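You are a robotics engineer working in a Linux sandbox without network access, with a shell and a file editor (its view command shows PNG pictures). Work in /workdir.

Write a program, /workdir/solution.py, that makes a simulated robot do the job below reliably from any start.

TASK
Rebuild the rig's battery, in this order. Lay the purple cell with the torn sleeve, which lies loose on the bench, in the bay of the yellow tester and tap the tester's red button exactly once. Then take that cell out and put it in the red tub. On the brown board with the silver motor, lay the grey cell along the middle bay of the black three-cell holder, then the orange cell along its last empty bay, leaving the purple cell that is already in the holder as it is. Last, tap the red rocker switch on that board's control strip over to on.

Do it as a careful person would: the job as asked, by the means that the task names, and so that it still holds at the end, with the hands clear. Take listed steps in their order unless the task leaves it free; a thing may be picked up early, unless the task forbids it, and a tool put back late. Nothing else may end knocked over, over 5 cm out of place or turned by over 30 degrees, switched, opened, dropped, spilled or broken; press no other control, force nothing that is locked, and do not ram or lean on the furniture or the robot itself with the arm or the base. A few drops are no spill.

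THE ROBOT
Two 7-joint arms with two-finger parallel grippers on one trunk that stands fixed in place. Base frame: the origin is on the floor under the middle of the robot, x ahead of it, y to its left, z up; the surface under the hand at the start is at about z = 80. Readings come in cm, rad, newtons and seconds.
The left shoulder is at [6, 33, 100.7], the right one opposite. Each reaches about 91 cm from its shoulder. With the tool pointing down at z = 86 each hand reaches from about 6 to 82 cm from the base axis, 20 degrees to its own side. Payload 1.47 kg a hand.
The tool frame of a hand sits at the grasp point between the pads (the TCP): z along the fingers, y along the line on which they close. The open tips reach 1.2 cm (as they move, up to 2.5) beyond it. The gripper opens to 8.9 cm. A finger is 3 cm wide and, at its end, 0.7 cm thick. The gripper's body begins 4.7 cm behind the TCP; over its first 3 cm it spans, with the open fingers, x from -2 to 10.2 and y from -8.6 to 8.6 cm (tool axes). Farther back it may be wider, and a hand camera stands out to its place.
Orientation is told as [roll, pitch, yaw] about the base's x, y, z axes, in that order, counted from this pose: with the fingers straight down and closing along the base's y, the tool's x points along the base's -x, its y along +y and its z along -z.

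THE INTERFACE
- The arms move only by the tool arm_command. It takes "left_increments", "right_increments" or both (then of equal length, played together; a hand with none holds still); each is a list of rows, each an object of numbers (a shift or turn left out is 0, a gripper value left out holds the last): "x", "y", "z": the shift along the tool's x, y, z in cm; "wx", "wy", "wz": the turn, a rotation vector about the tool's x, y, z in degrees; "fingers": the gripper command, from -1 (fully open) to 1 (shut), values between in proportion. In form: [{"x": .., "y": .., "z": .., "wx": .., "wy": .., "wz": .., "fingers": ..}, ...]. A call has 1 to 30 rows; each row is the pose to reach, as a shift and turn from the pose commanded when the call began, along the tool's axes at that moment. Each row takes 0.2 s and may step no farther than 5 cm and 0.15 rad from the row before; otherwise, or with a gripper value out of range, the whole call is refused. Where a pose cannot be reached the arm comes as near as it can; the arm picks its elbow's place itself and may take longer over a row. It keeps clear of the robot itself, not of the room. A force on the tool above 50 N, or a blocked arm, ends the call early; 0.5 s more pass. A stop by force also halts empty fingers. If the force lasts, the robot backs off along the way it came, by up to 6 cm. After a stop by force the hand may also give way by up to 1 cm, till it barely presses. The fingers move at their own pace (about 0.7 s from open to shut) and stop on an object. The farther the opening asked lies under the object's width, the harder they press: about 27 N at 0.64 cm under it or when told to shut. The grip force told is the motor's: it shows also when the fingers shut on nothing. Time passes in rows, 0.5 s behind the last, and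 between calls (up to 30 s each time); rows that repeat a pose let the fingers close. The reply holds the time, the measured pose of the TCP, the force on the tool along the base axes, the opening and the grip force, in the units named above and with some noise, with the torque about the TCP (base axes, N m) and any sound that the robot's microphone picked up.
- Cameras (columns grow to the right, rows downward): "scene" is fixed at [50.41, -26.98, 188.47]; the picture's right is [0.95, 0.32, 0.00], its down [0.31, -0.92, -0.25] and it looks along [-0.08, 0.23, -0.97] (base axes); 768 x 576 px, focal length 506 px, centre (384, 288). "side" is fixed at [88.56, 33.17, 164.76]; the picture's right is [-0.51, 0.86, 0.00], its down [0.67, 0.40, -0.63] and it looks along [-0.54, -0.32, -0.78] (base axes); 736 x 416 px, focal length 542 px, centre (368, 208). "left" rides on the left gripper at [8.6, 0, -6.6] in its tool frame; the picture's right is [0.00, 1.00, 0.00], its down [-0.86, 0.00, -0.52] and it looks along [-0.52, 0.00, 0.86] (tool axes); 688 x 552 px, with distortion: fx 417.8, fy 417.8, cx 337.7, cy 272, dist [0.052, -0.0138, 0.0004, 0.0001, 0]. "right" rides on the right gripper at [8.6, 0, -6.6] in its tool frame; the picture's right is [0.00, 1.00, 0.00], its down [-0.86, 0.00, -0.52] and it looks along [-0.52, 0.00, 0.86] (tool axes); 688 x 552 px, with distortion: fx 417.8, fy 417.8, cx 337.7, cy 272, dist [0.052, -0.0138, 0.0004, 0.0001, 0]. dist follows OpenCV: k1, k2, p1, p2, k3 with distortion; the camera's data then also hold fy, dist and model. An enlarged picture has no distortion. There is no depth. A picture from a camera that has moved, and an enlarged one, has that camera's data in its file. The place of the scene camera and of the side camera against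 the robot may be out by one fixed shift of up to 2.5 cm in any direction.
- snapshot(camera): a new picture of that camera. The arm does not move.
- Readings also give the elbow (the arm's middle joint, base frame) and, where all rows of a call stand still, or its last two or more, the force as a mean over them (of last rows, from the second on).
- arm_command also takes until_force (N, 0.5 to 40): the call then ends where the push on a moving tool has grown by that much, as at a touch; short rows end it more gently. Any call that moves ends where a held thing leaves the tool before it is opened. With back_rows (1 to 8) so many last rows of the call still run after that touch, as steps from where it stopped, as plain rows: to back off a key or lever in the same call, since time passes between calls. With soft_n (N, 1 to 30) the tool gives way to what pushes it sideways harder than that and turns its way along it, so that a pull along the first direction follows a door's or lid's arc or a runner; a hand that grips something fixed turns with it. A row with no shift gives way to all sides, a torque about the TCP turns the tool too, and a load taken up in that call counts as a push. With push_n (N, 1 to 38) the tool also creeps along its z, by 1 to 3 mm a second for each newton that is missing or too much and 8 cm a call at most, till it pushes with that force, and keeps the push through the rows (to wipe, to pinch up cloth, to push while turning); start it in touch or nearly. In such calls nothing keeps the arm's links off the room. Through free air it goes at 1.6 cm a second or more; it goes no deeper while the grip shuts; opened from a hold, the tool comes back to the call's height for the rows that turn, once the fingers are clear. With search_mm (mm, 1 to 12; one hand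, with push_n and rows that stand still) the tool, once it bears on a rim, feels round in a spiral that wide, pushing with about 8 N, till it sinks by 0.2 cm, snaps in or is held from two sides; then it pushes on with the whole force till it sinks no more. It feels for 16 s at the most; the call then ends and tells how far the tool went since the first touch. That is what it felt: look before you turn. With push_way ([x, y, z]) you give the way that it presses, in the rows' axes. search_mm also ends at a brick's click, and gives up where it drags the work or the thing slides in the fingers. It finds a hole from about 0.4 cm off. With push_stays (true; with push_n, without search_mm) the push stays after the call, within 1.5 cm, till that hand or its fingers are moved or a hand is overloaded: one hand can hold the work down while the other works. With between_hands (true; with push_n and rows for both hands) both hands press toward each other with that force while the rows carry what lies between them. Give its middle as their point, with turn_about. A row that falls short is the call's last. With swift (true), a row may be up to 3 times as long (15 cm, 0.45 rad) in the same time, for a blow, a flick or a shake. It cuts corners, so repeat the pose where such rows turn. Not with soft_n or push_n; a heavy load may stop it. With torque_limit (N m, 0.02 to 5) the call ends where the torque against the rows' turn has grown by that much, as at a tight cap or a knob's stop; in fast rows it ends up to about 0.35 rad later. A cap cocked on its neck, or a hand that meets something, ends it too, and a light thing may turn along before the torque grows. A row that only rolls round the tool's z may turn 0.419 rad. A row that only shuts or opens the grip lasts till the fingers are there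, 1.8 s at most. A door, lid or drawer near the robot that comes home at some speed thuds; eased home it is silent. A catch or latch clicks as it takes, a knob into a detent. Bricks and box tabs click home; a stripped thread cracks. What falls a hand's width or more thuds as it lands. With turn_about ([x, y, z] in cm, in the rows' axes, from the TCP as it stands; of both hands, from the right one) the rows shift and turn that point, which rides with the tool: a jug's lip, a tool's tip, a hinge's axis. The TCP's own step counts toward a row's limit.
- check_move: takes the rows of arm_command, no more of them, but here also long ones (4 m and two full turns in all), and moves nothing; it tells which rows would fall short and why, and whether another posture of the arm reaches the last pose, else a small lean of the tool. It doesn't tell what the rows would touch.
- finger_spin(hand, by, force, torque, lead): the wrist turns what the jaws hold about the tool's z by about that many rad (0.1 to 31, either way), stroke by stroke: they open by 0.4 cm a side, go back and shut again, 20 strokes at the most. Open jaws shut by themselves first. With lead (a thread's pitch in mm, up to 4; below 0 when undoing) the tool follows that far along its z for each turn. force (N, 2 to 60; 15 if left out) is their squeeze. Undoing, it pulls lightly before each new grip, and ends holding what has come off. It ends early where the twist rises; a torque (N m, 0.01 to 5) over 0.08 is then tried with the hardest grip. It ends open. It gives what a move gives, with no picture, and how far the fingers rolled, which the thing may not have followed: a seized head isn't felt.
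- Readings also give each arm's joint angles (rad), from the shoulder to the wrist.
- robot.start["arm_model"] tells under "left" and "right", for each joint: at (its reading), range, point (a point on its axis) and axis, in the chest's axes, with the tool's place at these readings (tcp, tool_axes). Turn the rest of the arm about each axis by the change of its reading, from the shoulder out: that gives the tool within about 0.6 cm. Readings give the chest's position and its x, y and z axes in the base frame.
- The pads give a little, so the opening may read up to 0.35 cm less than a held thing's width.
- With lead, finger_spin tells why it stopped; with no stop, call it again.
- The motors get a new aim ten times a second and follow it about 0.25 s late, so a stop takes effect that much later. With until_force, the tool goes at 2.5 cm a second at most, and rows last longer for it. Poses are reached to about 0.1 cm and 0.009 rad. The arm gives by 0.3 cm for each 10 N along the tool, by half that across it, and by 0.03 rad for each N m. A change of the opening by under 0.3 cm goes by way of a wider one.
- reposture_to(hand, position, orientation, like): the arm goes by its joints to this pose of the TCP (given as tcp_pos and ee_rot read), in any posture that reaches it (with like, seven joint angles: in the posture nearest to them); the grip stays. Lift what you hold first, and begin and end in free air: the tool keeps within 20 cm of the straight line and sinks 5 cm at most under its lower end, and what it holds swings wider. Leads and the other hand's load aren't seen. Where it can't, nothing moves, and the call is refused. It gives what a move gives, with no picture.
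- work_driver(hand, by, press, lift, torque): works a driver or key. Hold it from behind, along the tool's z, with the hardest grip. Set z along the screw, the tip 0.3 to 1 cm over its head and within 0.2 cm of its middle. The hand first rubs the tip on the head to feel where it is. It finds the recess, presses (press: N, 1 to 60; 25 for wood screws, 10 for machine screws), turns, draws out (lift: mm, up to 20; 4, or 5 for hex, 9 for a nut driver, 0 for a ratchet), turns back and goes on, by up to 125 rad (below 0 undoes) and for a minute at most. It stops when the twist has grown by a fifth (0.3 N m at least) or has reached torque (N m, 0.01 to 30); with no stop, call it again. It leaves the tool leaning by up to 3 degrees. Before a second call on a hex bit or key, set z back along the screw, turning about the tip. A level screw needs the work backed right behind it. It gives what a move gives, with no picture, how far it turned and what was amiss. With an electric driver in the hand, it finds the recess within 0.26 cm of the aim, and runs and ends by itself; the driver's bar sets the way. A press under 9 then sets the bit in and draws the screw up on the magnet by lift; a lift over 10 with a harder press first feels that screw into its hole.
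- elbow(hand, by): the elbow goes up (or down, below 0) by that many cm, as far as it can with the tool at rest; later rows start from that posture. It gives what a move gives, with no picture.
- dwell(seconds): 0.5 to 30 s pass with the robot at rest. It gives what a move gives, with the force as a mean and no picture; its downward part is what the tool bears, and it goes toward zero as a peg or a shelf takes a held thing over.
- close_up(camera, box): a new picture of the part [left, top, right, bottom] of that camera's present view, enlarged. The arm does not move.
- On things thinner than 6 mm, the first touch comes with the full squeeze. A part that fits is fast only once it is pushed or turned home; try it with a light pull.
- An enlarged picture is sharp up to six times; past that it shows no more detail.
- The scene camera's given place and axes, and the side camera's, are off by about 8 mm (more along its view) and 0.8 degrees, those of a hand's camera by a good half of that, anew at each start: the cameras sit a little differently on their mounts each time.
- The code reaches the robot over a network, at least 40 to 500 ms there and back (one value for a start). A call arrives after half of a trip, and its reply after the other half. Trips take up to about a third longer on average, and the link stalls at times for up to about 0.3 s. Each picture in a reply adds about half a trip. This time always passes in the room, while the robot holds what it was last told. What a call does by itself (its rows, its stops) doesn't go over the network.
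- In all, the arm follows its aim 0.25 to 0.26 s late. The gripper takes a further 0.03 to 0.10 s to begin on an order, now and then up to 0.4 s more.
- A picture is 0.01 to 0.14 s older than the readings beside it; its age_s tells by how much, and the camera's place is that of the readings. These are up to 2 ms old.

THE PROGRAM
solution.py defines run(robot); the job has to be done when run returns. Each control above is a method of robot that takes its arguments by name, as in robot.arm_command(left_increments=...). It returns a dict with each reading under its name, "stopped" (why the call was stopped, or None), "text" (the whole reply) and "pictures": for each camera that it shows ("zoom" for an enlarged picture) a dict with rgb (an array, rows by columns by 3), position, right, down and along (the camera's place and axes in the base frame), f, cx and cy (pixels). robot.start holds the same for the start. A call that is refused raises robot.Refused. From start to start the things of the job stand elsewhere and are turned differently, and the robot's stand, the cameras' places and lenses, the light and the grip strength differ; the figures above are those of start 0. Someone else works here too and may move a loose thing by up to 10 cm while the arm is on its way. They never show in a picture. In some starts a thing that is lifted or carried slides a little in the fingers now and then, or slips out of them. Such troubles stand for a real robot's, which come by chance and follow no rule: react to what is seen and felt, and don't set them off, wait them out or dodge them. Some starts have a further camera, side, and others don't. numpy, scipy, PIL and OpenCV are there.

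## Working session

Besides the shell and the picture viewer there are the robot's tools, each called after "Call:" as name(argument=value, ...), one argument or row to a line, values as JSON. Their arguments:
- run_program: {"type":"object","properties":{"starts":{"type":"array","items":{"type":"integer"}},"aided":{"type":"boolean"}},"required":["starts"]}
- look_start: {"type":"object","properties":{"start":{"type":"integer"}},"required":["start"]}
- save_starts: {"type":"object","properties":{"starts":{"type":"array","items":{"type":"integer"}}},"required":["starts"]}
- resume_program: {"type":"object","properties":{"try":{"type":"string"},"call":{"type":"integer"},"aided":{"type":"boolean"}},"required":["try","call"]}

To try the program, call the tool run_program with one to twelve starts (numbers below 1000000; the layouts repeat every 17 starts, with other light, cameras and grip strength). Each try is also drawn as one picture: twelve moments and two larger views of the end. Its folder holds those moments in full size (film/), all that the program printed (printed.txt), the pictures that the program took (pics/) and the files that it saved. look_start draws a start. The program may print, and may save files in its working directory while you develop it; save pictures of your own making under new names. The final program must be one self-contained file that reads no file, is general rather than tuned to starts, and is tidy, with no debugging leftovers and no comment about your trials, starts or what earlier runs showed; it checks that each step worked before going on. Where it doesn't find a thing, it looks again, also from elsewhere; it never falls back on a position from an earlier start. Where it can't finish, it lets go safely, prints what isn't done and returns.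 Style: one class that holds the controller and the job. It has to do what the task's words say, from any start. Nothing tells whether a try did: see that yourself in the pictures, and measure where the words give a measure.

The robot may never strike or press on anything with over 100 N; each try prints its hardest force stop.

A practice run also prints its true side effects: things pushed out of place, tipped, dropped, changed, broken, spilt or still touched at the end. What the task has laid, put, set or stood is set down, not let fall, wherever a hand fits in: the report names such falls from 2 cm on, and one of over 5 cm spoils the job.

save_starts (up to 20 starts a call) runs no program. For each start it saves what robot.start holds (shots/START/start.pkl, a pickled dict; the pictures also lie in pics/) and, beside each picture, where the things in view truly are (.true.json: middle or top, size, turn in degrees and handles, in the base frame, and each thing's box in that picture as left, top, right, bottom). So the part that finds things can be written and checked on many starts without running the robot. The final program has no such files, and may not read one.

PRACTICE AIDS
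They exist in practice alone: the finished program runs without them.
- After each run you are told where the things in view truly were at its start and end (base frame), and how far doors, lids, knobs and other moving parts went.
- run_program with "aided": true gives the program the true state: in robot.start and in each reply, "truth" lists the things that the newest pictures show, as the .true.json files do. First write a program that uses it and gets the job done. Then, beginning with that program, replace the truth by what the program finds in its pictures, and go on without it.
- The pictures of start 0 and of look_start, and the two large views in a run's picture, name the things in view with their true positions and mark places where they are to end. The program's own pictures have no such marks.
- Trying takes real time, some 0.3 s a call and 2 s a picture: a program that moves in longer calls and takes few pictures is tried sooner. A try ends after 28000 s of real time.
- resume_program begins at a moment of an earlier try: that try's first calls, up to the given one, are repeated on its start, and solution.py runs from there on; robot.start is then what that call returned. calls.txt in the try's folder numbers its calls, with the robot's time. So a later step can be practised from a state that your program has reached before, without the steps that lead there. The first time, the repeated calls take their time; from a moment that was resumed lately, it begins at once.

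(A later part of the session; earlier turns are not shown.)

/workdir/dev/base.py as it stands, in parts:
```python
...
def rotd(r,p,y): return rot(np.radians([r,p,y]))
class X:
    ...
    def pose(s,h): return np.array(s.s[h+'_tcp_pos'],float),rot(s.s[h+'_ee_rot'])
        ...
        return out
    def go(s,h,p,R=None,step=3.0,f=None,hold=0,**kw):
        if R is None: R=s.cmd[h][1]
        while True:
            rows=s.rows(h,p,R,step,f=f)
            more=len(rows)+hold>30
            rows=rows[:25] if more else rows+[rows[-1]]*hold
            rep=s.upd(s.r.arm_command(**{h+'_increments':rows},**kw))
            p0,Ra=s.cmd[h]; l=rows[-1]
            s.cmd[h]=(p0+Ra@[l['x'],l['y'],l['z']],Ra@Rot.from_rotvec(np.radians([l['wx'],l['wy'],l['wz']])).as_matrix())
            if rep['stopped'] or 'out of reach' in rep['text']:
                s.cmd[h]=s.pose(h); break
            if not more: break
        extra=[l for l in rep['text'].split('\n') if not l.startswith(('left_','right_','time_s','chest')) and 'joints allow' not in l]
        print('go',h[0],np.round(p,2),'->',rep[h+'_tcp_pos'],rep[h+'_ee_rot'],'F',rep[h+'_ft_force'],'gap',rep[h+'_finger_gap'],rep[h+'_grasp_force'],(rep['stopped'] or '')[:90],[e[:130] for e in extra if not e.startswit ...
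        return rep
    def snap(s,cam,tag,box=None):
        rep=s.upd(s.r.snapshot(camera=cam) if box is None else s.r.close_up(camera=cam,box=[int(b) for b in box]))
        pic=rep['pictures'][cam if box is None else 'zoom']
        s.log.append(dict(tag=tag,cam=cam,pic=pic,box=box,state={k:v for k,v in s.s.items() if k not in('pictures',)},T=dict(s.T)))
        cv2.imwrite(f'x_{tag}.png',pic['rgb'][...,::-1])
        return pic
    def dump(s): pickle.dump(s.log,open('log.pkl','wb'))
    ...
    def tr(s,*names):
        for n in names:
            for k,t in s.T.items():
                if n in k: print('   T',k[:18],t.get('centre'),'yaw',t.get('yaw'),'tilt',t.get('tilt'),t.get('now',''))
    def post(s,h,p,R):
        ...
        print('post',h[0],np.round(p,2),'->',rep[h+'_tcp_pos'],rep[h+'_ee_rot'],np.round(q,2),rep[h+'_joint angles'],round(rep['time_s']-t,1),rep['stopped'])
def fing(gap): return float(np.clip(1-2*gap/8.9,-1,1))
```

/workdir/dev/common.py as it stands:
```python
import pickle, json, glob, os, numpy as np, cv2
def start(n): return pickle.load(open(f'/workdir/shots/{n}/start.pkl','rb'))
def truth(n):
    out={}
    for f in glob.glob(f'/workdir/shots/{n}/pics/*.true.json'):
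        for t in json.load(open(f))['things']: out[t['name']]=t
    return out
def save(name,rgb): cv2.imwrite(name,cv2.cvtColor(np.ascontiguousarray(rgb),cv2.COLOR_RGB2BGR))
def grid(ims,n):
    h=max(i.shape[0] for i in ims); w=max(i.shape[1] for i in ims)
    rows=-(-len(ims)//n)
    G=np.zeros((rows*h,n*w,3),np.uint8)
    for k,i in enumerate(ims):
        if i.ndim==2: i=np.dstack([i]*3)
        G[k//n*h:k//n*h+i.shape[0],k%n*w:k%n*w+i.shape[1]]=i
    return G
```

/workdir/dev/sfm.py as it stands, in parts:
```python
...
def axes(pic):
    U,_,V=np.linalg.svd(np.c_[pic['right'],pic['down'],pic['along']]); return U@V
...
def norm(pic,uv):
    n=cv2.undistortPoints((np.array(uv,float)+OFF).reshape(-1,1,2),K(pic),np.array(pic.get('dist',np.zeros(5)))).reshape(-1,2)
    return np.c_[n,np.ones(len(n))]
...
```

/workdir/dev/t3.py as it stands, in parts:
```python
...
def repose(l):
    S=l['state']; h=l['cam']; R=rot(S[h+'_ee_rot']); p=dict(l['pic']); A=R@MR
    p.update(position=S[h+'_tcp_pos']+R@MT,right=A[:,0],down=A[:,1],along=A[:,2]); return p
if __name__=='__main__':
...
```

View /workdir/dev/v.png

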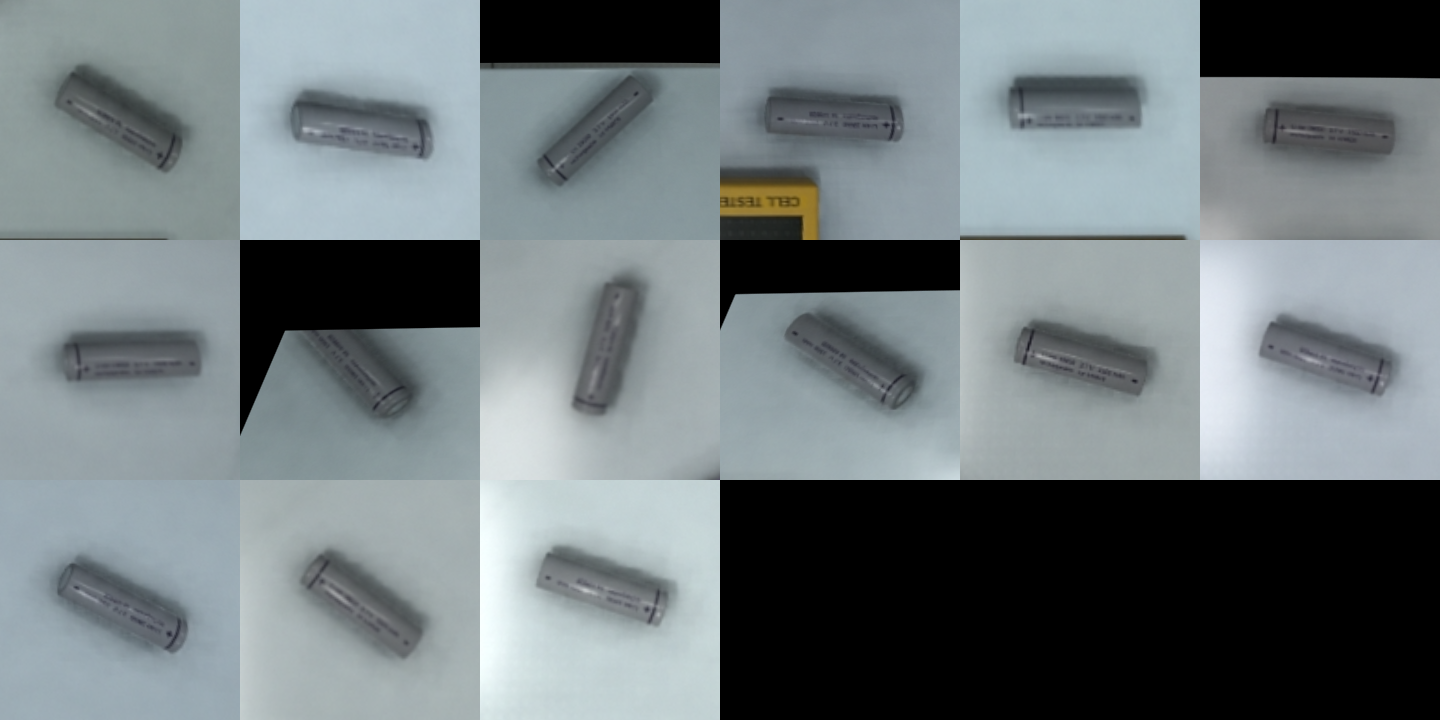

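```bash
cd /workdir; python3 - <<'E'
s=open('dev/base.py').read()
s=s.replace("hold=0,**kw):","hold=0,quiet=False,**kw):").replace("        print('go',h[0]","        if not quiet: print('go',h[0]")
s=s.replace("def fing(gap)","""    def fine(s,h,p,R=None):
        p=np.array(p,float); s.go(h,p,R,hold=2,quiet=True)
        for i in range(3):
            e=p-s.pose(h)[0]
            if np.abs(e).max()<0.04: break
            s.go(h,s.cmd[h][0]+e,hold=2,quiet=True)
    def down(s,h,d,step=0.15,fmax=15,way=(0,0,-1)):
        out=[]
        for i in range(int(d/step)):
            r=s.go(h,s.cmd[h][0]+np.array(way)*step,hold=3,quiet=True); F=r[h+'_ft_force']; p=r[h+'_tcp_pos']
            out.append(f'{p[2]:.2f}:{F[1]:.1f}/{F[2]:.1f}'+(' '+r['text'].split('sound')[1][:30] if 'sound' in r['text'] else ''))
            if np.linalg.norm(F)>fmax: break
        print('   down',' '.join(out),p)
def fing(gap)""")
open('dev/base.py','w').write(s)
E
cat > dev/e4.py <<'E'
def run(robot):
    x=X(robot); h='right'
    bay=np.array([48.05,-16.8,81.3]); c=x.T['lithium cell with the torn sleeve']
    x.post('left',[30,50,105],rotd(0,0,30))
    P=np.array(c['centre']); yaw=c['yaw']+180
    x.post(h,P+[0,0,10],rotd(0,0,yaw)); x.go(h,P+[0,0,8],f=fing(4),hold=3,quiet=True)
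    x.fine(h,[P[0],P[1],83.0]); x.go(h,x.cmd[h][0],f=1,hold=4)
    x.go(h,P+[0,0,8],hold=2,quiet=True); x.snap(h,'held'); x.tr('torn')
    for y in (-240,-170,-90): x.go(h,[38,-4,89],rotd(0,0,y),quiet=True)
    for d in (0.3,0.15,0.45,0.0):
        x.fine(h,[38,-4,83.0]); x.go(h,x.cmd[h][0],f=fing(2.4),hold=3,quiet=True); x.snap(h,'a'); x.tr('torn'); P=x.T['lithium cell with the torn sleeve']['centre']
        x.fine(h,[38,P[1],83.0]); x.go(h,x.cmd[h][0],f=1,hold=4,quiet=True); x.go(h,[38,-4,87.5],quiet=True); x.go(h,[bay[0],bay[1],87.5],quiet=True)
        x.fine(h,[bay[0],bay[1]-d,86]); x.snap(h,f'over{d}'); print('offset',d,x.s[h+'_tcp_pos']); x.tr('torn')
        x.down(h,2.6); x.snap(h,f'in{d}'); x.tr('torn','tester')
        x.down(h,2.4,0.3,30,(0,0,1))
        x.go(h,[bay[0],bay[1],87.5],quiet=True); x.snap(h,'a'); x.tr('torn','cell tester'); x.go(h,[38,-4,87.5],quiet=True)
    x.dump()
E
cat dev/base.py dev/kin.py dev/e4.py > solution.py
```

```text
(no output)
```

Call:
run_program(
  starts=[0],
  aided=true,
)

```text
start 0: the program ran to its end; ended at 241 s after 183 calls; force stops 0; side effects: cell is still touched; picture: runs/006_start0/film.png
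truly, at the start (base frame, cm): lithium cell with the torn sleeve middle [40.2, 13.4, 80.9], turned -123.0 degrees; tester bay top [48.0, -16.8, 81.3], turned -90.0 degrees; test button middle [44.1, -19.9, 82.3], slid to -0.0 (shut 0.0, open 0.2); spent cell tub middle [35.8, -45.1, 82.0], turned -19.0 degrees; grey lithium cell middle [48.6, 22.0, 80.9], turned 59.0 degrees; centre holder bay top [69.6, -2.8, 80.4], turned -88.0 degrees; orange lithium cell middle [35.0, 30.4, 80.9], turned 76.0 degrees; front holder bay top [67.6, -2.4, 80.4], turned -88.0 degrees; load switch middle [58.8, 20.0, 82.4], turned to -12.0 degrees (shut -12.0, open 12.0); cell tester middle [45.4, -17.0, 81.5], turned -90.0 degrees; tester bay spring middle [48.0, -20.2, 82.2], slid to -0.16 (shut -0.2, open 0.1); charge switch middle [58.8, 15.5, 82.4], turned to -12.0 degrees (shut -12.0, open 12.0); speed dial middle [58.8, 10.5, 82.9], turned to 0.0 degrees (shut 0.0, open 240.0); fibreboard offcut middle [58.0, 35.0, 80.1], turned -20.0 degrees; fan test button middle [58.8, 4.8, 82.5], slid to -0.0 (shut 0.0, open 0.2); battery board middle [64.0, 8.5, 82.2], turned -90.0 degrees
truly, at the end (base frame, cm): lithium cell with the torn sleeve middle [38.0, -3.9, 85.7], turned 90.0 degrees; tester bay top [50.0, -16.9, 81.3], turned -91.0 degrees; test button middle [46.0, -20.0, 82.3], slid to -0.0 (shut 0.0, open 0.2); spent cell tub middle [35.8, -45.1, 82.0], turned -19.0 degrees; grey lithium cell middle [48.6, 22.0, 80.9], turned 59.0 degrees; centre holder bay top [69.6, -2.8, 80.4], turned -88.0 degrees; orange lithium cell middle [35.0, 30.4, 80.9], turned 76.0 degrees; front holder bay top [67.6, -2.4, 80.4], turned -88.0 degrees; load switch middle [58.8, 20.0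, 82.4], turned to -12.0 degrees (shut -12.0, open 12.0); cell tester middle [47.4, -17.1, 81.5], turned -91.0 degrees; fan test button middle [58.8, 4.8, 82.5], slid to -0.0 (shut 0.0, open 0.2); speed dial middle [58.8, 10.5, 82.9], turned to 0.0 degrees (shut 0.0, open 240.0); charge switch middle [58.8, 15.5, 82.4], turned to -12.0 degrees (shut -12.0, open 12.0); battery board middle [64.0, 8.5, 82.2], turned -90.0 degrees; red motor wire middle [65.7, 4.3, 83.8]; black current sensor link wire middle [66.2, 4.0, 81.0]
truly, parts that move: test button slides from 0 (shut) to 2 (open) mm: -0 at the start, -0 to -0 on the way, -0 at the end; load switch turns from -12 (shut) to 12 (open) degrees: -12 at the start, -12 to -12 on the way, -12 at the end; tester bay spring slides from -2 (shut) to 1 (open) mm: -1.6 at the start, -1.6 to -0.6 on the way, -1.6 at the end; charge switch turns from -12 (shut) to 12 (open) degrees: -12 at the start, -12 to -12 on the way, -12 at the end; speed dial turns from 0 (shut) to 240 (open) degrees: 0 at the start, 0 to 0 on the way, 0 at the end; fan test button slides from 0 (shut) to 2 (open) mm: -0 at the start, -0 to -0 on the way, -0 at the end; front holder bay spring slides from -2 (shut) to 1 (open) mm: -1.6 at the start, -1.6 to -1.6 on the way, -1.6 at the end
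16.9, 83.9] yaw 90.0 tilt 7 
   down 85.89:-0.3/-0.5 85.67:-0.1/0.0 85.56:-0.5/-0.8 85.44:-0.1/-0.5 85.37:1.7/1.1 85.30:2.4/3.5 85.05:0.2/1.4 85.04:-0.1/4.8 85.04:0.3/6.4 85.03:-0.3/10.4 85.00:-2.0/10.7 84.93:0.0/8.3 84.91:-1.2/11.8 84.90:-3.3/18.7 [48.29, -16.96, 84.9]
   T lithium cell with  [48.3, -17.0, 82.9] yaw 90.0 tilt 7 
   T tester bay None yaw -89.0 tilt None 
   T cell tester [46.5, -17.3, 81.5] yaw -89.0 tilt 0 
   T tester bay spring [49.1, -20.6, 82.2] yaw None tilt None -0.07
   down 84.91:-0.3/11.4 84.93:0.3/7.6 84.97:1.6/2.3 85.00:-0.1/-1.8 85.38:0.2/-1.1 85.64:-0.9/-2.2 85.94:0.4/-1.2 86.26:-0.4/-1.1 [48.03, -17.01, 86.26]
   T lithium cell with  [48.1, -16.7, 85.5] yaw 90.0 tilt 7 
   T cell tester [47.2, -17.2, 81.5] yaw -89.0 tilt 0 
   T lithium cell with  [37.9, -4.0, 80.9] yaw 90.0 tilt 7 
offset 0.45 [48.05, -17.22, 86.0]
   T lithium cell with  [48.1, -17.2, 83.9] yaw 90.0 tilt 9 
   down 85.82:0.1/-0.2 85.69:-0.4/0.7 85.54:0.7/-0.9 85.35:0.9/-0.4 85.23:0.7/-0.4 85.12:0.1/-0.3 84.99:0.5/-0.4 84.96:-0.1/1.6 84.95:-0.9/7.1 84.95:-0.8/8.4 84.95:-0.2/12.5 84.94:-1.5/13.0 84.94:-0.2/14.8 [48.05, -17.17, 84.94]
   T lithium cell with  [48.1, -17.2, 82.8] yaw 91.0 tilt 9 
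   T tester bay None yaw -89.0 tilt None 
   T cell tester [47.2, -17.2, 81.5] yaw -89.0 tilt 0 
   T tester bay spring [49.8, -20.4, 82.2] yaw None tilt None -0.16
   down 84.95:-0.8/10.3 84.95:0.3/6.9 84.97:0.0/0.4 85.13:0.1/-0.6 85.48:0.4/0.4 85.78:-0.4/0.1 86.17:0.8/-0.6 86.44:0.1/-1.1 [48.15, -17.29, 86.44]
   T lithium cell with  [48.1, -16.7, 85.4] yaw 90.0 tilt 9 
   T cell tester [47.2, -17.2, 81.5] yaw -89.0 tilt 0 
   T lithium cell with  [38.0, -4.0, 80.9] yaw 90.0 tilt 7 
offset 0.0 [48.1, -16.76, 85.98]
   T lithium cell with  [48.1, -16.8, 83.8] yaw 90.0 tilt 7 
   down 85.93:0.6/0.9 85.86:0.0/4.9 85.85:-1.5/7.6 85.81:-0.6/10.4 85.70:-1.2/10.2 85.53:-1.6/9.1 85.34:-0.3/8.0 85.13:-1.8/8.0 85.12:0.1/10.9 85.11:-1.8/12.0 85.08:-1.2/13.5 85.07:0.4/16.5 [48.11, -16.63, 85.07]
   T lithium cell with  [48.1, -16.7, 83.1] yaw 91.0 tilt 9 
   T tester bay None yaw -91.0 tilt None 
   T cell tester [47.4, -17.1, 81.5] yaw -91.0 tilt 0 
   T tester bay spring [49.8, -20.4, 82.2] yaw None tilt None -0.16
   down 85.08:0.4/10.9 85.10:0.2/4.9 85.11:-0.2/3.1 85.31:0.4/-0.1 85.62:-0.2/-0.6 85.92:0.7/-0.2 86.28:0.0/0.7 86.56:0.2/-0.4 [48.04, -16.72, 86.56]
   T lithium cell with  [47.9, -16.9, 85.6] yaw 90.0 tilt 9 
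   T cell tester [47.4, -17.1, 81.5] yaw -91.0 tilt 0
```

```bash
cd /workdir; cat $(ls -d runs/* | tail -1)/printed.txt | cut -c1-420
```

```text
post l [ 30.  50. 105.] -> [29.99, 49.97, 105.01] [0.0, 0.0, 0.522] [-0.67 -0.64  0.04  2.37  0.02  1.42  3.02] [-0.695, -0.641, 0.058, 2.367, 0.035, 1.414, 3.009] 6.9 None
post r [40.2 13.4 90.9] -> [40.21, 13.4, 90.86] [-0.002, -0.002, 0.993] [ 1.05  0.41 -0.13  1.68  0.06  1.06  3.02] [1.101, 0.41, -0.195, 1.679, 0.087, 1.059, 3.028] 6.9 None
go r [40.3  13.33 83.  ] -> [40.23, 13.43, 83.06] [-0.002, -0.002, 0.995] F [0.1, -0.6, 0.3] gap 1.85 26.2  
   T lithium cell with  [40.2, 13.4, 86.7] yaw -123.0 tilt 0 
   T lithium cell with  [37.7, -3.9, 80.9] yaw 90.0 tilt 18 
offset 0.3 [48.06, -17.1, 85.97]
   T lithium cell with  [48.1, -17.1, 83.9] yaw 90.0 tilt 4 
   down 85.84:-0.3/0.6 85.74:0.9/2.8 85.73:-0.8/3.9 85.71:-0.5/7.1 85.70:0.7/9.4 85.67:0.1/10.2 85.54:0.9/8.9 85.41:-0.6/9.4 85.10:2.5/7.0 84.57:0.0/3.0 84.56:0.0/5.5 84.56:-1.4/8.0 84.56:-0.4/11.3 84.55:-0.2/13.8 84.55:-0.9/17.3 [48.05, -17.07, 84.55]
   T lithium cell with  [48.0, -17.0, 82.6] yaw 90.0 tilt 6 
   T tester bay None yaw -92.0 tilt None 
   T cell tester [45.4, -17.2, 81.5] yaw -92.0 tilt 0 
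   T tester bay spring [48.0, -20.2, 82.2] yaw None tilt None -0.16
   down 84.55:-0.1/13.7 84.56:0.3/7.8 84.57:1.2/1.2 84.84:-0.2/-1.5 85.17:0.3/-1.5 85.47:0.0/-0.5 85.73:0.1/-1.7 86.03:-1.1/-2.5 [48.1, -17.14, 86.03]
   T lithium cell with  [48.0, -16.8, 85.6] yaw 90.0 tilt 6 
   T cell tester [46.2, -17.1, 81.5] yaw -90.0 tilt 0 
   T lithium cell with  [38.0, -4.1, 80.9] yaw 90.0 tilt 7 
offset 0.15 [48.0, -16.89, 86.03]
   T lithium cell with  [48.0, -16.9, 83.9] yaw 90.0 tilt 7 
   down 85.89:-0.3/-0.5 85.67:-0.1/0.0 85.56:-0.5/-0.8 85.44:-0.1/-0.5 85.37:1.7/1.1 85.30:2.4/3.5 85.05:0.2/1.4 85.04:-0.1/4.8 85.04:0.3/6.4 85.03:-0.3/10.4 85.00:-2.0/10.7 84.93:0.0/8.3 84.91:-1.2/11.8 84.90:-3.3/18.7 [48.29, -16.96, 84.9]
   T lithium cell with  [48.3, -17.0, 82.9] yaw 90.0 tilt 7 
   T tester bay None yaw -89.0 tilt None 
   T cell tester [46.5, -17.3, 81.5] yaw -89.0 tilt 0 
   T tester bay spring [49.1, -20.6, 82.2] yaw None tilt None -0.07
   down 84.91:-0.3/11.4 84.93:0.3/7.6 84.97:1.6/2.3 85.00:-0.1/-1.8 85.38:0.2/-1.1 85.64:-0.9/-2.2 85.94:0.4/-1.2 86.26:-0.4/-1.1 [48.03, -17.01, 86.26]
   T lithium cell with  [48.1, -16.7, 85.5] yaw 90.0 tilt 7 
   T cell tester [47.2, -17.2, 81.5] yaw -89.0 tilt 0 
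   T lithium cell with  [37.9, -4.0, 80.9] yaw 90.0 tilt 7 
offset 0.45 [48.05, -17.22, 86.0]
   T lithium cell with  [48.1, -17.2, 83.9] yaw 90.0 tilt 9 
   down 85.82:0.1/-0.2 85.69:-0.4/0.7 85.54:0.7/-0.9 85.35:0.9/-0.4 85.23:0.7/-0.4 85.12:0.1/-0.3 84.99:0.5/-0.4 84.96:-0.1/1.6 84.95:-0.9/7.1 84.95:-0.8/8.4 84.95:-0.2/12.5 84.94:-1.5/13.0 84.94:-0.2/14.8 [48.05, -17.17, 84.94]
   T lithium cell with  [48.1, -17.2, 82.8] yaw 91.0 tilt 9 
   T tester bay None yaw -89.0 tilt None 
   T cell tester [47.2, -17.2, 81.5] yaw -89.0 tilt 0 
   T tester bay spring [49.8, -20.4, 82.2] yaw None tilt None -0.16
   down 84.95:-0.8/10.3 84.95:0.3/6.9 84.97:0.0/0.4 85.13:0.1/-0.6 85.48:0.4/0.4 85.78:-0.4/0.1 86.17:0.8/-0.6 86.44:0.1/-1.1 [48.15, -17.29, 86.44]
   T lithium cell with  [48.1, -16.7, 85.4] yaw 90.0 tilt 9 
   T cell tester [47.2, -17.2, 81.5] yaw -89.0 tilt 0 
   T lithium cell with  [38.0, -4.0, 80.9] yaw 90.0 tilt 7 
offset 0.0 [48.1, -16.76, 85.98]
   T lithium cell with  [48.1, -16.8, 83.8] yaw 90.0 tilt 7 
   down 85.93:0.6/0.9 85.86:0.0/4.9 85.85:-1.5/7.6 85.81:-0.6/10.4 85.70:-1.2/10.2 85.53:-1.6/9.1 85.34:-0.3/8.0 85.13:-1.8/8.0 85.12:0.1/10.9 85.11:-1.8/12.0 85.08:-1.2/13.5 85.07:0.4/16.5 [48.11, -16.63, 85.07]
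   T lithium cell with  [48.1, -16.7, 83.1] yaw 91.0 tilt 9 
   T tester bay None yaw -91.0 tilt None 
   T cell tester [47.4, -17.1, 81.5] yaw -91.0 tilt 0 
   T tester bay spring [49.8, -20.4, 82.2] yaw None tilt None -0.16
   down 85.08:0.4/10.9 85.10:0.2/4.9 85.11:-0.2/3.1 85.31:0.4/-0.1 85.62:-0.2/-0.6 85.92:0.7/-0.2 86.28:0.0/0.7 86.56:0.2/-0.4 [48.04, -16.72, 86.56]
   T lithium cell with  [47.9, -16.9, 85.6] yaw 90.0 tilt 9 
   T cell tester [47.4, -17.1, 81.5] yaw -91.0 tilt 0 
```

```bash
cd /workdir/dev; python3 -c "
from common import *
r=lambda t:cv2.resize(cv2.imread(f'../runs/006_start0/x_{t}.png')[150:500,200:480,::-1],None,fx=1.6,fy=1.6,interpolation=cv2.INTER_CUBIC)
save('v.png',grid([r(t) for t in ['held','over0.3','in0.3']],3))
"
```

```text
(no output)
```

View /workdir/dev/v.png

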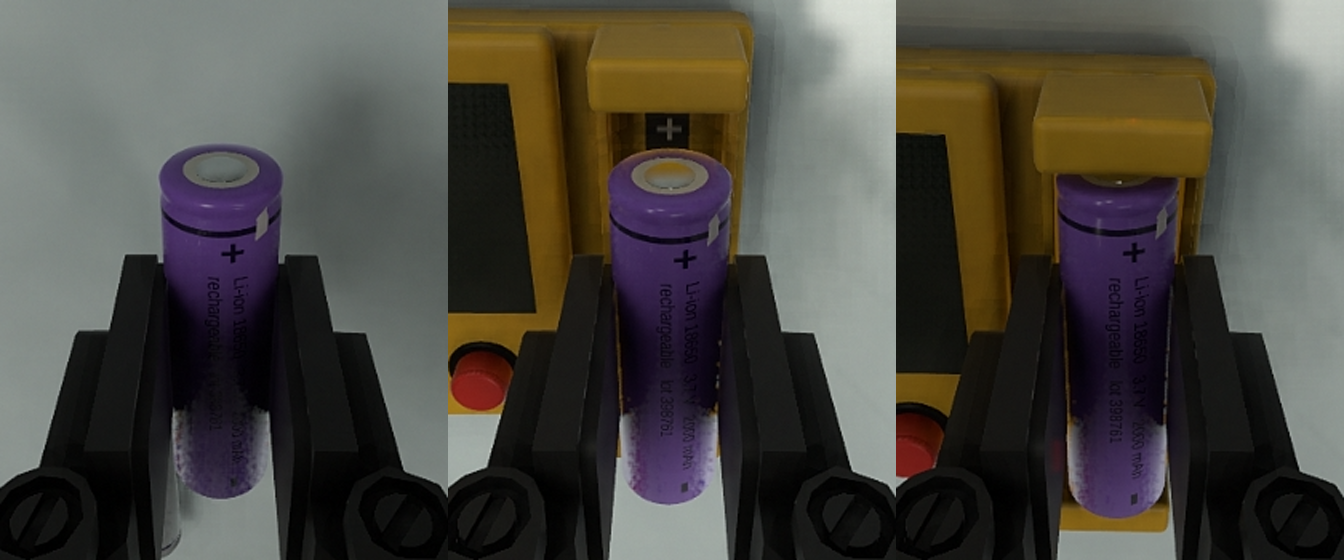

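```bash
cd /workdir; cat > dev/p1_vision.py <<'E'
"""Tests the torn cell, bins it, refills the battery holder and switches the load on.

Lengths are in cm, angles in rad, forces in N, places in the robot's base frame.
"""
import itertools
from types import SimpleNamespace as Record

import cv2
import numpy as np
from scipy import ndimage
from scipy.optimize import least_squares
from scipy.spatial.transform import Rotation

UP = np.array([0.0, 0.0, 1.0])
BENCH = 80.0
WORK_AREA = (np.array([14.0, -72.0]), np.array([92.0, 58.0]))

# The hand, in tool axes.
TOOL_DOWN = np.diag([-1.0, 1.0, -1.0])
CAMERA_IN_TOOL = np.array([8.65, 0.0, -6.63])
CAMERA_SLANT = 0.543
FULL_OPENING = 8.9
TIP = 2.48

# An 18650 cell: the black ring lies this far from the middle, toward the plus end.
RADIUS, HALF_LENGTH, RING = 0.92, 3.25, 2.68

# The tester: x runs from the middle of its bay toward plus, y toward the display.
TESTER_DISPLAY = (-1.355, 3.845, 2.75, 5.35, 1.93)
TESTER_STRIP = (-3.2, 3.2, -0.4, 0.4, 1.3)
TESTER_BUTTON = np.array([-2.94, 4.03, 2.55])
TESTER_SEAT = np.array([0.22, 0.0, 2.22])

# The board, from the cell in the holder: x toward its plus end, y toward the empty bays.
HOLDER_HEIGHT, BAY_PITCH, BAY_STAGGER = 1.4, 1.97, 0.48
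ROCKER_HINT = np.array([22.6, 11.9, 0.0])
ROCKER_HEIGHT = 2.55

# Hue in degrees, and the least saturation.
COLOURS = {"purple": (245, 300, 0.28), "orange": (12, 33, 0.62), "yellow": (34, 56, 0.6),
           "red": (-18, 14, 0.42), "brown": (22, 48, 0.3)}


def heading(yaw):
    return np.array([np.cos(yaw), np.sin(yaw), 0.0])


def bearing(vector):
    return np.arctan2(vector[1], vector[0])


def wrapped(angle):
    return (angle + np.pi) % (2 * np.pi) - np.pi


def turn(axis, angle):
    return Rotation.from_rotvec(np.asarray(axis, float) * angle).as_matrix()


def span(a, b):
    """The level distance between two places."""
    return float(np.hypot(a[0] - b[0], a[1] - b[1]))


def upright(yaw):
    """Tool axes with the fingers down and the camera on the side that yaw points to."""
    return turn(UP, yaw + np.pi) @ TOOL_DOWN


def leaning(axes, toward, angle):
    """These tool axes, leant so that the fingers point toward a level direction."""
    return turn(np.cross(toward, UP), angle) @ axes


def project(view, points):
    """The pixels (column, row) at which a view shows these points."""
    local = (points - view.eye) @ view.axes
    flat = local[..., :2] / np.maximum(local[..., 2:], 1e-3)
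    r2 = np.minimum((flat ** 2).sum(-1, keepdims=True), 2.0)
    k1, k2, p1, p2 = view.dist[:4]
    x, y = flat[..., :1], flat[..., 1:]
    skew = np.concatenate([2 * p1 * x * y + p2 * (r2 + 2 * x * x),
                           2 * p2 * x * y + p1 * (r2 + 2 * y * y)], -1)
    return (flat * (1 + k1 * r2 + k2 * r2 * r2) + skew) * view.focal + view.centre


def mounted(view, mount):
    """The view as it is if its camera sits off its given place by this shift and turn."""
    return Record(**{**vars(view), "eye": view.given_eye + view.given_axes @ mount[:3],
                     "axes": view.given_axes @ turn(mount[3:], 1)})


def sample(image, pixels):
    pixels = pixels.astype(np.float32)
    return cv2.remap(image, pixels[..., 0], pixels[..., 1], cv2.INTER_LINEAR,
                     borderMode=cv2.BORDER_REPLICATE)


def in_picture(view, pixels):
    return ((pixels >= 0) & (pixels <= np.array(view.rgb.shape[1::-1]) - 1)).all(-1)


def plan_view(view, height, pitch, around=None, reach=None):
    """The picture laid out flat on the level plane at this height above the bench."""
    low, high = WORK_AREA if around is None else (around[:2] - reach, around[:2] + reach)
    grid = np.meshgrid(*(np.arange(a, b, pitch) for a, b in zip(low, high)), indexing="ij")
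    places = np.dstack(grid + (np.full_like(grid[0], BENCH + height),))
    pixels = project(view, places)
    seen = in_picture(view, pixels)
    rgb = sample(cv2.GaussianBlur(view.rgb, (0, 0), 0.8), pixels) * seen[..., None]
    hue, saturation, value = cv2.split(cv2.cvtColor(rgb, cv2.COLOR_RGB2HSV))
    return Record(places=places, pitch=pitch, seen=seen, hue=hue, saturation=saturation,
                  value=value)


def coloured(plan, colour):
    """Where a plan view shows this colour. A value of 1 is as bright as the bench."""
    if colour == "bench":
        return (plan.saturation < 0.2) & (plan.value > 0.55)
    if colour == "grey":
        size = int(3.6 / plan.pitch)
        ground = ndimage.grey_closing(plan.value, size=(size, size))
        return ((plan.saturation < 0.24) & (plan.value > 0.22)
                & (plan.value < 0.86 * np.maximum(ground, 0.9)))
    low, high, saturation = COLOURS[colour]
    return (((plan.hue - low) % 360 < high - low) & (plan.saturation > saturation)
            & (plan.value > 0.14))


def share(plan, mask, origin, yaw, box):
    """The part of a box (x from, x to, y from, y to, in a thing's axes) that the mask fills."""
    local = (plan.places - origin) @ turn(UP, yaw)
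    inside = ((local[..., 0] > box[0]) & (local[..., 0] < box[1]) & (local[..., 1] > box[2])
              & (local[..., 1] < box[3]) & plan.seen)
    return float(mask[inside].mean()) if inside.any() else 0.0


def blobs(plan, mask, least, most):
    """The patches of a mask with an area in these bounds, each as its smallest rectangle."""
    count, labels, stats, _ = cv2.connectedComponentsWithStats(mask.astype(np.uint8))
    rim = ndimage.binary_dilation(~plan.seen, border_value=1)
    for label in range(1, count):
        area = stats[label, cv2.CC_STAT_AREA] * plan.pitch ** 2
        if least < area < most:
            places = plan.places[labels == label]
            middle, size, angle = cv2.minAreaRect(places[:, :2].astype(np.float32))
            yield Record(centre=np.array([*middle, places[0, 2]]), area=area, length=max(size),
                         width=min(size), yaw=np.radians(angle + 90 * (size[1] > size[0])),
                         whole=not rim[labels == label].any())


def contour_evidence(view, outline, reach):
    """How much the picture looks like an outline, across each of its points.

    An outline is a list of (points, kind): an "edge" is a step in colour, a "line" a dark stroke.
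    """
    offsets = np.arange(-reach, reach + 0.01, 0.5)
    pixels, normals, evidence = [], [], []
    for points, kind in outline:
        at = project(view, points)
        along = np.gradient(at, axis=0)
        along /= np.linalg.norm(along, axis=1, keepdims=True) + 1e-9
        across = along[:, ::-1] * [1, -1]
        rays = at[:, None] + offsets[:, None] * across[:, None]
        profile = np.mean([sample(view.log, rays + side * along[:, None])
                           for side in (-1.5, 0, 1.5)], axis=0)
        if kind == "edge":
            slope = ndimage.gaussian_filter1d(profile, 1.6, axis=1, order=1, mode="nearest")
            strength = np.linalg.norm(slope, axis=2) / 0.06
        else:
            blur = max(2.0, 0.07 * view.focal / np.linalg.norm(points[0] - view.eye))
            bend = ndimage.gaussian_filter1d(profile.mean(2), blur, axis=1, order=2, mode="nearest")
            strength = np.maximum(bend, 0) * blur ** 2 / 0.04
        pixels.append(at)
        normals.append(across)
        evidence.append(strength / (1 + strength) * in_picture(view, rays))
    return np.concatenate(pixels), np.concatenate(normals), np.concatenate(evidence), offsets


def outline_pixels(view, outline):
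    return project(view, np.concatenate([points for points, _ in outline]))


def align(views, shape, guess, leeway, pull=0.0):
    """The values near a guess at which shape(values, view) fits the pictures best.

    Searches ever finer grids, and also gives each part's evidence, from 0 to 1, at the best fit.
    """
    values, leeway = np.array(guess, float), np.array(leeway, float)
    steps = {2: 21, 3: 15, 4: 9, 5: 7}[len(values)]
    grid = np.array(list(itertools.product(np.linspace(-1, 1, steps), repeat=len(values))))
    for scale in (1.0, 0.5, 0.25, 0.1, 0.04):
        trials = grid * leeway * scale
        scores = []
        for view in views:
            outline = shape(values, view)
            slopes = np.stack([outline_pixels(view, shape(values + nudge * 0.01, view))
                               - outline_pixels(view, outline) for nudge in np.diag(leeway)]) * 100
            reach = np.ceil(min(90, np.linalg.norm(slopes, axis=2).sum(0).max() * scale)) + 6
            _, normals, evidence, offsets = contour_evidence(view, outline, reach)
            slopes = (slopes * normals).sum(2)
            coarseness = np.median(np.abs(slopes).max(0)) * scale * 2 / (steps - 1)
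            evidence = ndimage.maximum_filter1d(evidence, 1 + 2 * int(coarseness), axis=1)
            at = np.clip((grid * scale @ slopes + reach) * 2, 0, len(offsets) - 1.001)
            index, point = at.astype(int), np.arange(len(evidence))
            scores.append(evidence[point, index] * (1 - at + index)
                          + evidence[point, index + 1] * (at - index))
        scores = np.mean(scores, axis=0)
        strain = (((values + trials - guess) / leeway) ** 2 * pull).sum(1)
        best = np.argmax(scores.mean(1) - strain)
        values += trials[best]
    parts = np.split(scores[best], np.cumsum([len(points) for points, _ in outline])[:-1])
    return values, np.array([part.mean() for part in parts])


def cell_outline(centre, plus, eye, start=-2.9):
    """Both flanks (from start on), the plus end, the minus end and the ring of a cell."""
    toward = eye - centre - (eye - centre) @ plus * plus
    distance = np.linalg.norm(toward)
    toward, side = toward / distance, np.cross(plus, toward / distance)

    def surface(along, around, radius=RADIUS):
        along, around = (part[:, None] for part in np.broadcast_arrays(along, around))
        return centre + along * plus + radius * (np.cos(around) * toward + np.sin(around) * side)

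    graze = np.arccos(RADIUS / distance)
    outline = [(surface(np.linspace(start, 2.5, 16), sign * graze), "edge") for sign in (1, -1)]
    for end in (1, -1):
        face_shows = end * (eye - centre) @ plus > HALF_LENGTH
        arc = np.linspace(-0.9, 0.9, 10) + np.pi * face_shows
        outline.append((surface(end * (HALF_LENGTH - 0.03), arc, RADIUS - 0.04), "edge"))
    return outline + [(surface(RING, np.linspace(-1.1, 1.1, 20)), "line")]


def fit_cell(views, centre, yaw, slack=0.8, both_ways=True):
    """A level cell near this place and height; yaw points to its plus end."""
    def shape(values, view):
        return cell_outline(np.array([*values[:2], centre[2]]), heading(values[2]), view.eye)

    fits = [align(views, shape, [*centre[:2], way], [slack, slack, 0.2 * slack])
            for way in ((yaw, yaw + np.pi) if both_ways else (yaw,))]
    values, parts = max(fits, key=lambda fit: fit[1].mean() + fit[1][4] / 4)
    return Record(centre=np.array([*values[:2], centre[2]]), yaw=wrapped(values[2]), parts=parts,
                  quality=min(parts[:4].mean(), parts[4]))


def cell_candidates(plan, colour):
    """Places where a plan view shows a cell-sized bar of this colour, the likeliest first."""
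    mask = coloured(plan, colour).astype(np.float32)
    half = int(5 / plan.pitch)
    x, y = np.mgrid[-half:half + 1, -half:half + 1] * plan.pitch
    yaws = np.arange(0, np.pi, np.pi / 24)
    scores = []
    for yaw in yaws:
        along = np.abs(x * np.cos(yaw) + y * np.sin(yaw))
        across = np.abs(y * np.cos(yaw) - x * np.sin(yaw))
        zones = [(along < 3.1) & (across < 0.8), (along < 3.3) & (np.abs(across - 1.75) < 0.4),
                 (np.abs(along - 4.3) < 0.4) & (across < 1.0)]
        kernel = sum(weight * zone / zone.sum() for weight, zone in zip((1, -0.7, -0.5), zones))
        scores.append(cv2.filter2D(mask, -1, kernel.astype(np.float32)))
    score, which = np.max(scores, axis=0), np.argmax(scores, axis=0)
    for _ in range(4):
        at = np.unravel_index(score.argmax(), score.shape)
        if score[at] < 0.45:
            return
        yield Record(centre=plan.places[at], yaw=yaws[which[at]], fill=float(score[at]))
        score[np.linalg.norm(plan.places - plan.places[at], axis=2) < 3] = 0


def see_loose_cell(view, colour, near=None, reach=None):
    """The cell of this colour that lies on the bare bench."""
    plan = plan_view(view, RADIUS, 0.16, near, reach)
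    bench = coloured(plan, "bench") | coloured(plan, "grey")
    found = []
    for bar in cell_candidates(plan, colour):
        flanks = [share(plan, bench, bar.centre, bar.yaw, (-4, 4, *side))
                  for side in ((1.5, 2.6), (-2.6, -1.5))]
        if max(flanks) > 0.8:
            cell = fit_cell([view], bar.centre, bar.yaw)
            if cell.quality > 0.42:
                found.append((cell.quality + bar.fill + min(flanks), cell))
    return max(found, key=lambda entry: entry[0])[1] if found else None


def see_holder(view, near=None, reach=None):
    """The purple cell in the holder, and the direction from it across the other two bays."""
    plan = plan_view(view, HOLDER_HEIGHT, 0.16, near, reach)
    bench, brown = coloured(plan, "bench"), coloured(plan, "brown")
    for bar in cell_candidates(plan, "purple"):
        for yaw in (bar.yaw, bar.yaw + np.pi):
            def part(mask, box):
                return share(plan, mask, bar.centre, yaw, box)

            if (part(bench | brown, (-3, 3, 3.2, 4.6)) < 0.45
                    and part(brown, (-4.5, 4.5, 6.0, 8.0)) > 0.35
                    and part(brown, (-3, 3, 1.3, 4.6)) < 0.15):
                cell = fit_cell([view], bar.centre, bar.yaw, 0.6)
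                if cell.quality > 0.42:
                    across = heading(cell.yaw + np.pi / 2)
                    cell.across = across * np.sign(across @ heading(yaw + np.pi / 2))
                    return cell
    return None


def rectangle(x0, x1, y0, y1, z):
    corners = np.array([[x0, y0, z], [x1, y0, z], [x1, y1, z], [x0, y1, z], [x0, y0, z]])
    return [a + np.linspace(0.08, 0.92, 14)[:, None] * (b - a) for a, b in zip(corners, corners[1:])]


def on_tester(tester, points):
    """Points given in the tester's axes, in the base frame."""
    return points @ turn(UP, tester.yaw).T + tester.centre


def tester_at(values):
    return Record(centre=np.array([*values[:2], BENCH + sum(values[3:])]), yaw=values[2])


def tester_outline(values, view=None, empty=True):
    sides = rectangle(*TESTER_DISPLAY) + (rectangle(*TESTER_STRIP) if empty else [])
    return [(on_tester(tester_at(values), side), "edge") for side in sides]


def see_tester(view, near=None, reach=None, empty=True):
    """The yellow tester, known by its red button, its case and its display."""
    plan = plan_view(view, TESTER_DISPLAY[4] + 0.2, 0.12, near, reach)
    yellow = coloured(plan, "yellow").astype(np.float32)
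    case = np.concatenate(rectangle(-4.2, 4.2, 2.4, 6.4, 0)) - TESTER_BUTTON * [1, 1, 0]
    display = np.concatenate(rectangle(-1.0, 3.5, 3.1, 5.0, 0)) - TESTER_BUTTON * [1, 1, 0]
    bay = np.concatenate(rectangle(-4.2, 4.2, -1.1, 1.6, 0)) - TESTER_BUTTON * [1, 1, 0]
    yaws = np.radians(np.arange(0, 360, 3))
    for button in blobs(plan, coloured(plan, "red"), 0.4, 3.0):
        def yellowness(points):
            turned = np.stack([points @ turn(UP, yaw).T for yaw in yaws]) + button.centre
            cells = (turned - plan.places[0, 0])[..., 1::-1] / plan.pitch
            return sample(yellow, cells).mean(1)

        scores = 0.7 * yellowness(case) + 0.3 * yellowness(bay) - yellowness(display)
        if scores.max() > 0.55:
            yaw = yaws[scores.argmax()]
            origin = button.centre - turn(UP, yaw) @ TESTER_BUTTON
            values, parts = align([view], lambda values, _: tester_outline(values, empty=empty),
                                  [*origin[:2], yaw], [0.6, 0.6, 0.14])
            if parts[:4].mean() > 0.5:
                return tester_at(values)
    return None


def see_tub(view, near=None, reach=None):
    plan = plan_view(view, 3.2, 0.2, near, reach)
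    red = ndimage.binary_fill_holes(ndimage.binary_closing(coloured(plan, "red"), iterations=2))
    tubs = [tub for tub in blobs(plan, red, 45, 190) if tub.width > 6]
    return max(tubs, key=lambda tub: tub.area, default=None)


def see_rocker(view, near, reach):
    """The red rocker in its dark strip."""
    plan = plan_view(view, ROCKER_HEIGHT, 0.05, near, reach)
    dark = (plan.saturation < 0.35) & (plan.value < 0.62)
    red = ndimage.binary_opening(ndimage.binary_fill_holes(coloured(plan, "red")), iterations=4)
    rockers = [blob for blob in blobs(plan, red, 1.2, 4.5)
               if blob.whole and 1.5 < blob.length < 2.9 and 0.85 < blob.width < 1.8
               and min(share(plan, dark, blob.centre, blob.yaw, (-0.9, 0.9, *side))
                       for side in ((1.0, 1.5), (-1.5, -1.0))) > 0.5]
    return min(rockers, key=lambda blob: span(blob.centre, near), default=None)


def camera_mount(views, testers):
    """How a hand camera sits off its given place, from several views of the tester.

    Also gives the tester's place and the share of its edge points that agree with the result.
    """
    marks = []
    for view, tester in zip(views, testers):
        values, _ = align([view], tester_outline, [*tester.centre[:2], tester.yaw, 0.0],
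                          [0.5, 0.5, 0.05, 1.0])
        pixels, normals, evidence, offsets = contour_evidence(view, tester_outline(values), 5)
        weights = np.maximum(evidence - 0.8 * evidence.max(1, keepdims=True), 0) + 1e-9
        found = pixels + normals * (weights @ offsets / weights.sum(1))[:, None]
        marks.append((found, normals, evidence.max(1) > 0.5))

    def misses(values):
        outline = tester_outline(values[6:])
        parts = [((outline_pixels(mounted(view, values[:6]), outline) - found) * normals).sum(1)[clear]
                 for view, (found, normals, clear) in zip(views, marks)]
        return np.concatenate(parts + [values[:3] / 0.5, values[3:6] / 0.008, values[9:] / 0.02])

    values = np.r_[np.zeros(6), testers[0].centre[:2], testers[0].yaw, 0.0]
    for tolerance in (6.0, 1.5, 0.5):
        fit = least_squares(misses, values, loss="cauchy", f_scale=tolerance, x_scale="jac")
        values = fit.x
    return values[:6], tester_at(values[6:]), float(np.mean(np.abs(fit.fun) < 1.0))


def make_view(picture, white):
    """A picture with the bench as its white, and its camera's data."""
    u, _, vt = np.linalg.svd(np.column_stack([picture[key] for key in ("right", "down", "along")]))
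    rgb = picture["rgb"].astype(np.float32) / white
    eye = np.array(picture["position"], float)
    return Record(rgb=rgb, log=np.log(rgb + 0.2), eye=eye, axes=u @ vt, given_eye=eye,
                  given_axes=u @ vt, focal=picture["f"], dist=picture.get("dist", np.zeros(5)),
                  centre=np.array([picture["cx"], picture["cy"]]) - 0.5)


def bench_white(picture):
    pixels = picture["rgb"].reshape(-1, 3).astype(np.float32)
    brightest = pixels.max(1)
    plain = pixels[(np.ptp(pixels, axis=1) < 0.3 * brightest) & (brightest > 70)]
    return np.median(plain, axis=0)
E
cd dev; cat > t5.py <<'E'
from common import *
import time
exec(open('p1_vision.py').read())
np.set_printoptions(suppress=True,precision=2,linewidth=200)
N={'purple':'lithium cell with the torn sleeve','grey':'grey lithium cell','orange':'orange lithium cell'}
for n in range(17):
    s=start(n); T=truth(n); t0=time.time()
    for h in ('left','right'):
        p=s['pictures'][h]; v=make_view(p,bench_white(p)); out=[]
        def vis(P):
            q=project(v,np.array(P)); return 25<q[0]<663 and 25<q[1]<340
        for c,k in N.items():
            r=see_loose_cell(v,c); P=np.array(T[k]['centre'])
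            if r is None:
                if vis(P): out.append(f'{c} MISSED')
            else: out.append(f'{c[0]} {span(r.centre,P):.1f} {np.degrees(wrapped(r.yaw-np.radians(T[k]["yaw"]))):.0f} q{r.quality:.2f}'+(f' FALSE{r.centre}' if span(r.centre,P)>2 else ''))
        B=np.array(T['tester bay']['top']); r=see_tester(v)
        if r: out.append(f'tester {span(r.centre,B+[0,-.2,0]):.1f} {np.degrees(r.yaw):.0f}')
        elif vis(B): out.append('tester MISSED')
        Hh=B+[23.5,14.6,0]; r=see_holder(v)
        if r: out.append(f'holder {span(r.centre,Hh):.1f} {np.degrees(r.yaw):.0f} {r.across[0]:.0f} q{r.quality:.2f}')
        r=see_tub(v); P=np.array(T['spent cell tub']['centre'])
        if r: out.append(f'tub {span(r.centre,P):.1f} {r.whole}')
        elif vis(P): out.append('tub MISSED')
        P=B+[10.8,36.8,1.1]; r=see_rocker(v,P+[1,1,0],7)
        if r: out.append(f'rocker {span(r.centre,P):.1f} {np.degrees(r.yaw):.0f}')
        elif vis(P): out.append('rocker MISSED')
        print(n,h[0],' | '.join(out))
print(time.time()-t0)
E
python3 t5.py
```

```text
0 l p 0.1 0 q0.64 | g 0.1 1 q0.48 | o 0.1 0 q0.57 | rocker 0.1 180
0 r p 75.0 33 q0.73 FALSE[ 91.44 -41.35  80.92] | tester 0.5 89 | holder 0.0 90 -1 q0.64 | rocker 0.3 12
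1 l p 0.5 -1 q0.64 | g 0.5 -0 q0.53 | o 0.2 -0 q0.71 | tester 0.4 90 | holder 1.8 -91 -1 q0.65 | rocker 0.6 0
1 r p 0.3 1 q0.57 | o 0.2 -0 q0.58 | tester 0.7 86 | holder 1.3 -90 -1 q0.61 | tub 0.9 True | rocker 0.6 10
2 l p 0.6 0 q0.52 | grey MISSED | o 0.4 0 q0.65 | rocker 0.2 0
2 r p 0.6 1 q0.55 | g 25.3 28 q0.53 FALSE[53.5   7.32 80.92] | o 0.6 1 q0.70 | tester 0.6 89 | holder 0.7 -84 -1 q0.64 | tub 2.5 True
3 l purple MISSED | grey MISSED | o 0.3 -1 q0.62 | holder 2.5 -89 -1 q0.61 | rocker 0.7 180
3 r p 0.5 -2 q0.61 | g 0.4 0 q0.45 | tester 0.4 90 | holder 1.9 -90 -1 q0.52 | tub 0.6 False
4 l p 0.5 -0 q0.52 | g 1.2 0 q0.50 | o 1.1 0 q0.64 | tester 0.6 92 | holder 0.9 97 -1 q0.55 | rocker 1.1 180
4 r p 0.8 0 q0.46 | g 77.8 9 q0.48 FALSE[ 73.86 -56.33  80.92] | tester 0.6 87 | holder 1.3 94 -1 q0.54 | tub 1.7 True
5 l o 0.7 1 q0.58 | rocker 0.6 0
5 r p 83.7 -2 q0.63 FALSE[ 86.32 -29.76  80.92] | g 56.9 -174 q0.46 FALSE[ 86.19 -15.05  80.92] | o 63.6 -49 q0.53 FALSE[85.54 -8.53 80.92] | tester 0.5 87 | holder 1.0 93 -1 q0.60 | tub 0.7 False
6 l p 0.1 0 q0.50 | grey MISSED | rocker 0.4 2
6 r p 61.8 34 q0.48 FALSE[ 91.26 -35.68  80.92] | o 0.7 0 q0.60 | tester 0.5 89 | holder 0.5 -90 -1 q0.59 | tub 2.2 False
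7 l p 0.2 0 q0.56 | g 43.1 -1 q0.48 FALSE[71.4  -3.81 80.92] | o 0.1 0 q0.61 | tester 0.4 91 | holder 1.3 -89 -1 q0.64 | rocker 0.2 0
7 r p 67.8 -12 q0.58 FALSE[ 92.16 -35.9   80.92] | g 60.5 -86 q0.46 FALSE[ 86.21 -23.96  80.92] | tester 0.3 87
8 l p 57.4 -33 q0.47 FALSE[ 85.14 -34.05  80.92] | tester MISSED | holder 0.0 -89 -1 q0.55 | rocker 0.7 3
8 r p 0.2 1 q0.55 | tester 0.1 89 | holder 0.4 94 -1 q0.54
9 l purple MISSED | grey MISSED | o 0.3 -1 q0.58 | tester MISSED | holder 1.2 -92 -1 q0.57 | rocker 0.4 0
9 r p 0.6 0 q0.57 | g 0.5 0 q0.49 | tester 0.4 89 | holder 0.4 -84 -1 q0.59 | rocker MISSED
10 l p 0.3 0 q0.56 | grey MISSED | tester 0.8 91 | holder 0.8 -90 -1 q0.61 | rocker 0.3 180
10 r p 0.7 -4 q0.51 | g 59.0 31 q0.48 FALSE[ 84.8  -22.02  80.92] | o 76.2 142 q0.51 FALSE[ 87.41 -14.91  80.92] | tester MISSED | holder 1.3 -90 -1 q0.48 | tub 1.0 True
11 l p 0.2 1 q0.59 | g 40.8 76 q0.45 FALSE[66.76 -3.74 80.92] | tester 0.3 93 | holder 0.6 94 -1 q0.65 | rocker 0.3 180
11 r p 72.0 -78 q0.65 FALSE[ 87.13 -35.59  80.92] | g 59.8 111 q0.44 FALSE[ 86.16 -21.77  80.92] | tester 0.6 87
12 l p 0.1 0 q0.61 | g 0.5 2 q0.47 | o 0.1 0 q0.68 | holder 0.5 85 -1 q0.46 | rocker 0.0 180
12 r p 0.3 1 q0.43 | o 0.5 1 q0.58 | tester 0.5 86 | holder 0.6 -89 -1 q0.61 | tub 1.0 True
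13 l g 0.7 1 q0.45 | o 0.3 0 q0.58 | holder 0.6 99 -1 q0.44 | rocker 0.3 0
13 r grey MISSED | tester 0.7 90 | holder 1.8 89 -1 q0.55 | tub 1.2 True
14 l p 0.6 -0 q0.52 | grey MISSED | o 0.5 -0 q0.61 | tester 0.6 92 | holder 0.4 92 -1 q0.57 | rocker 0.2 3
14 r p 74.2 40 q0.43 FALSE[ 91.37 -35.95  80.92] | o 0.6 -0 q0.60 | tester 0.4 89 | holder 0.2 91 -1 q0.47 | tub 0.1 False
15 l p 0.3 1 q0.58 | g 0.4 2 q0.48 | o 0.3 -1 q0.64 | tester 0.5 91 | holder 1.6 -90 -1 q0.60 | rocker 0.4 180
15 r p 0.4 0 q0.55 | g 66.5 89 q0.47 FALSE[ 87.26 -25.03  80.92] | o 0.2 -0 q0.66 | tester 0.6 91 | holder 1.6 90 -1 q0.44 | tub 0.8 False
16 l p 0.6 1 q0.52 | g 1.1 -0 q0.47 | o 0.7 -1 q0.67 | tester MISSED | holder 1.1 -90 -1 q0.64 | rocker 0.7 0
16 r p 0.6 1 q0.48 | grey MISSED | o 0.8 1 q0.58 | tester 0.5 91 | holder 1.4 -88 -1 q0.56 | rocker MISSED
4.25635290145874
```

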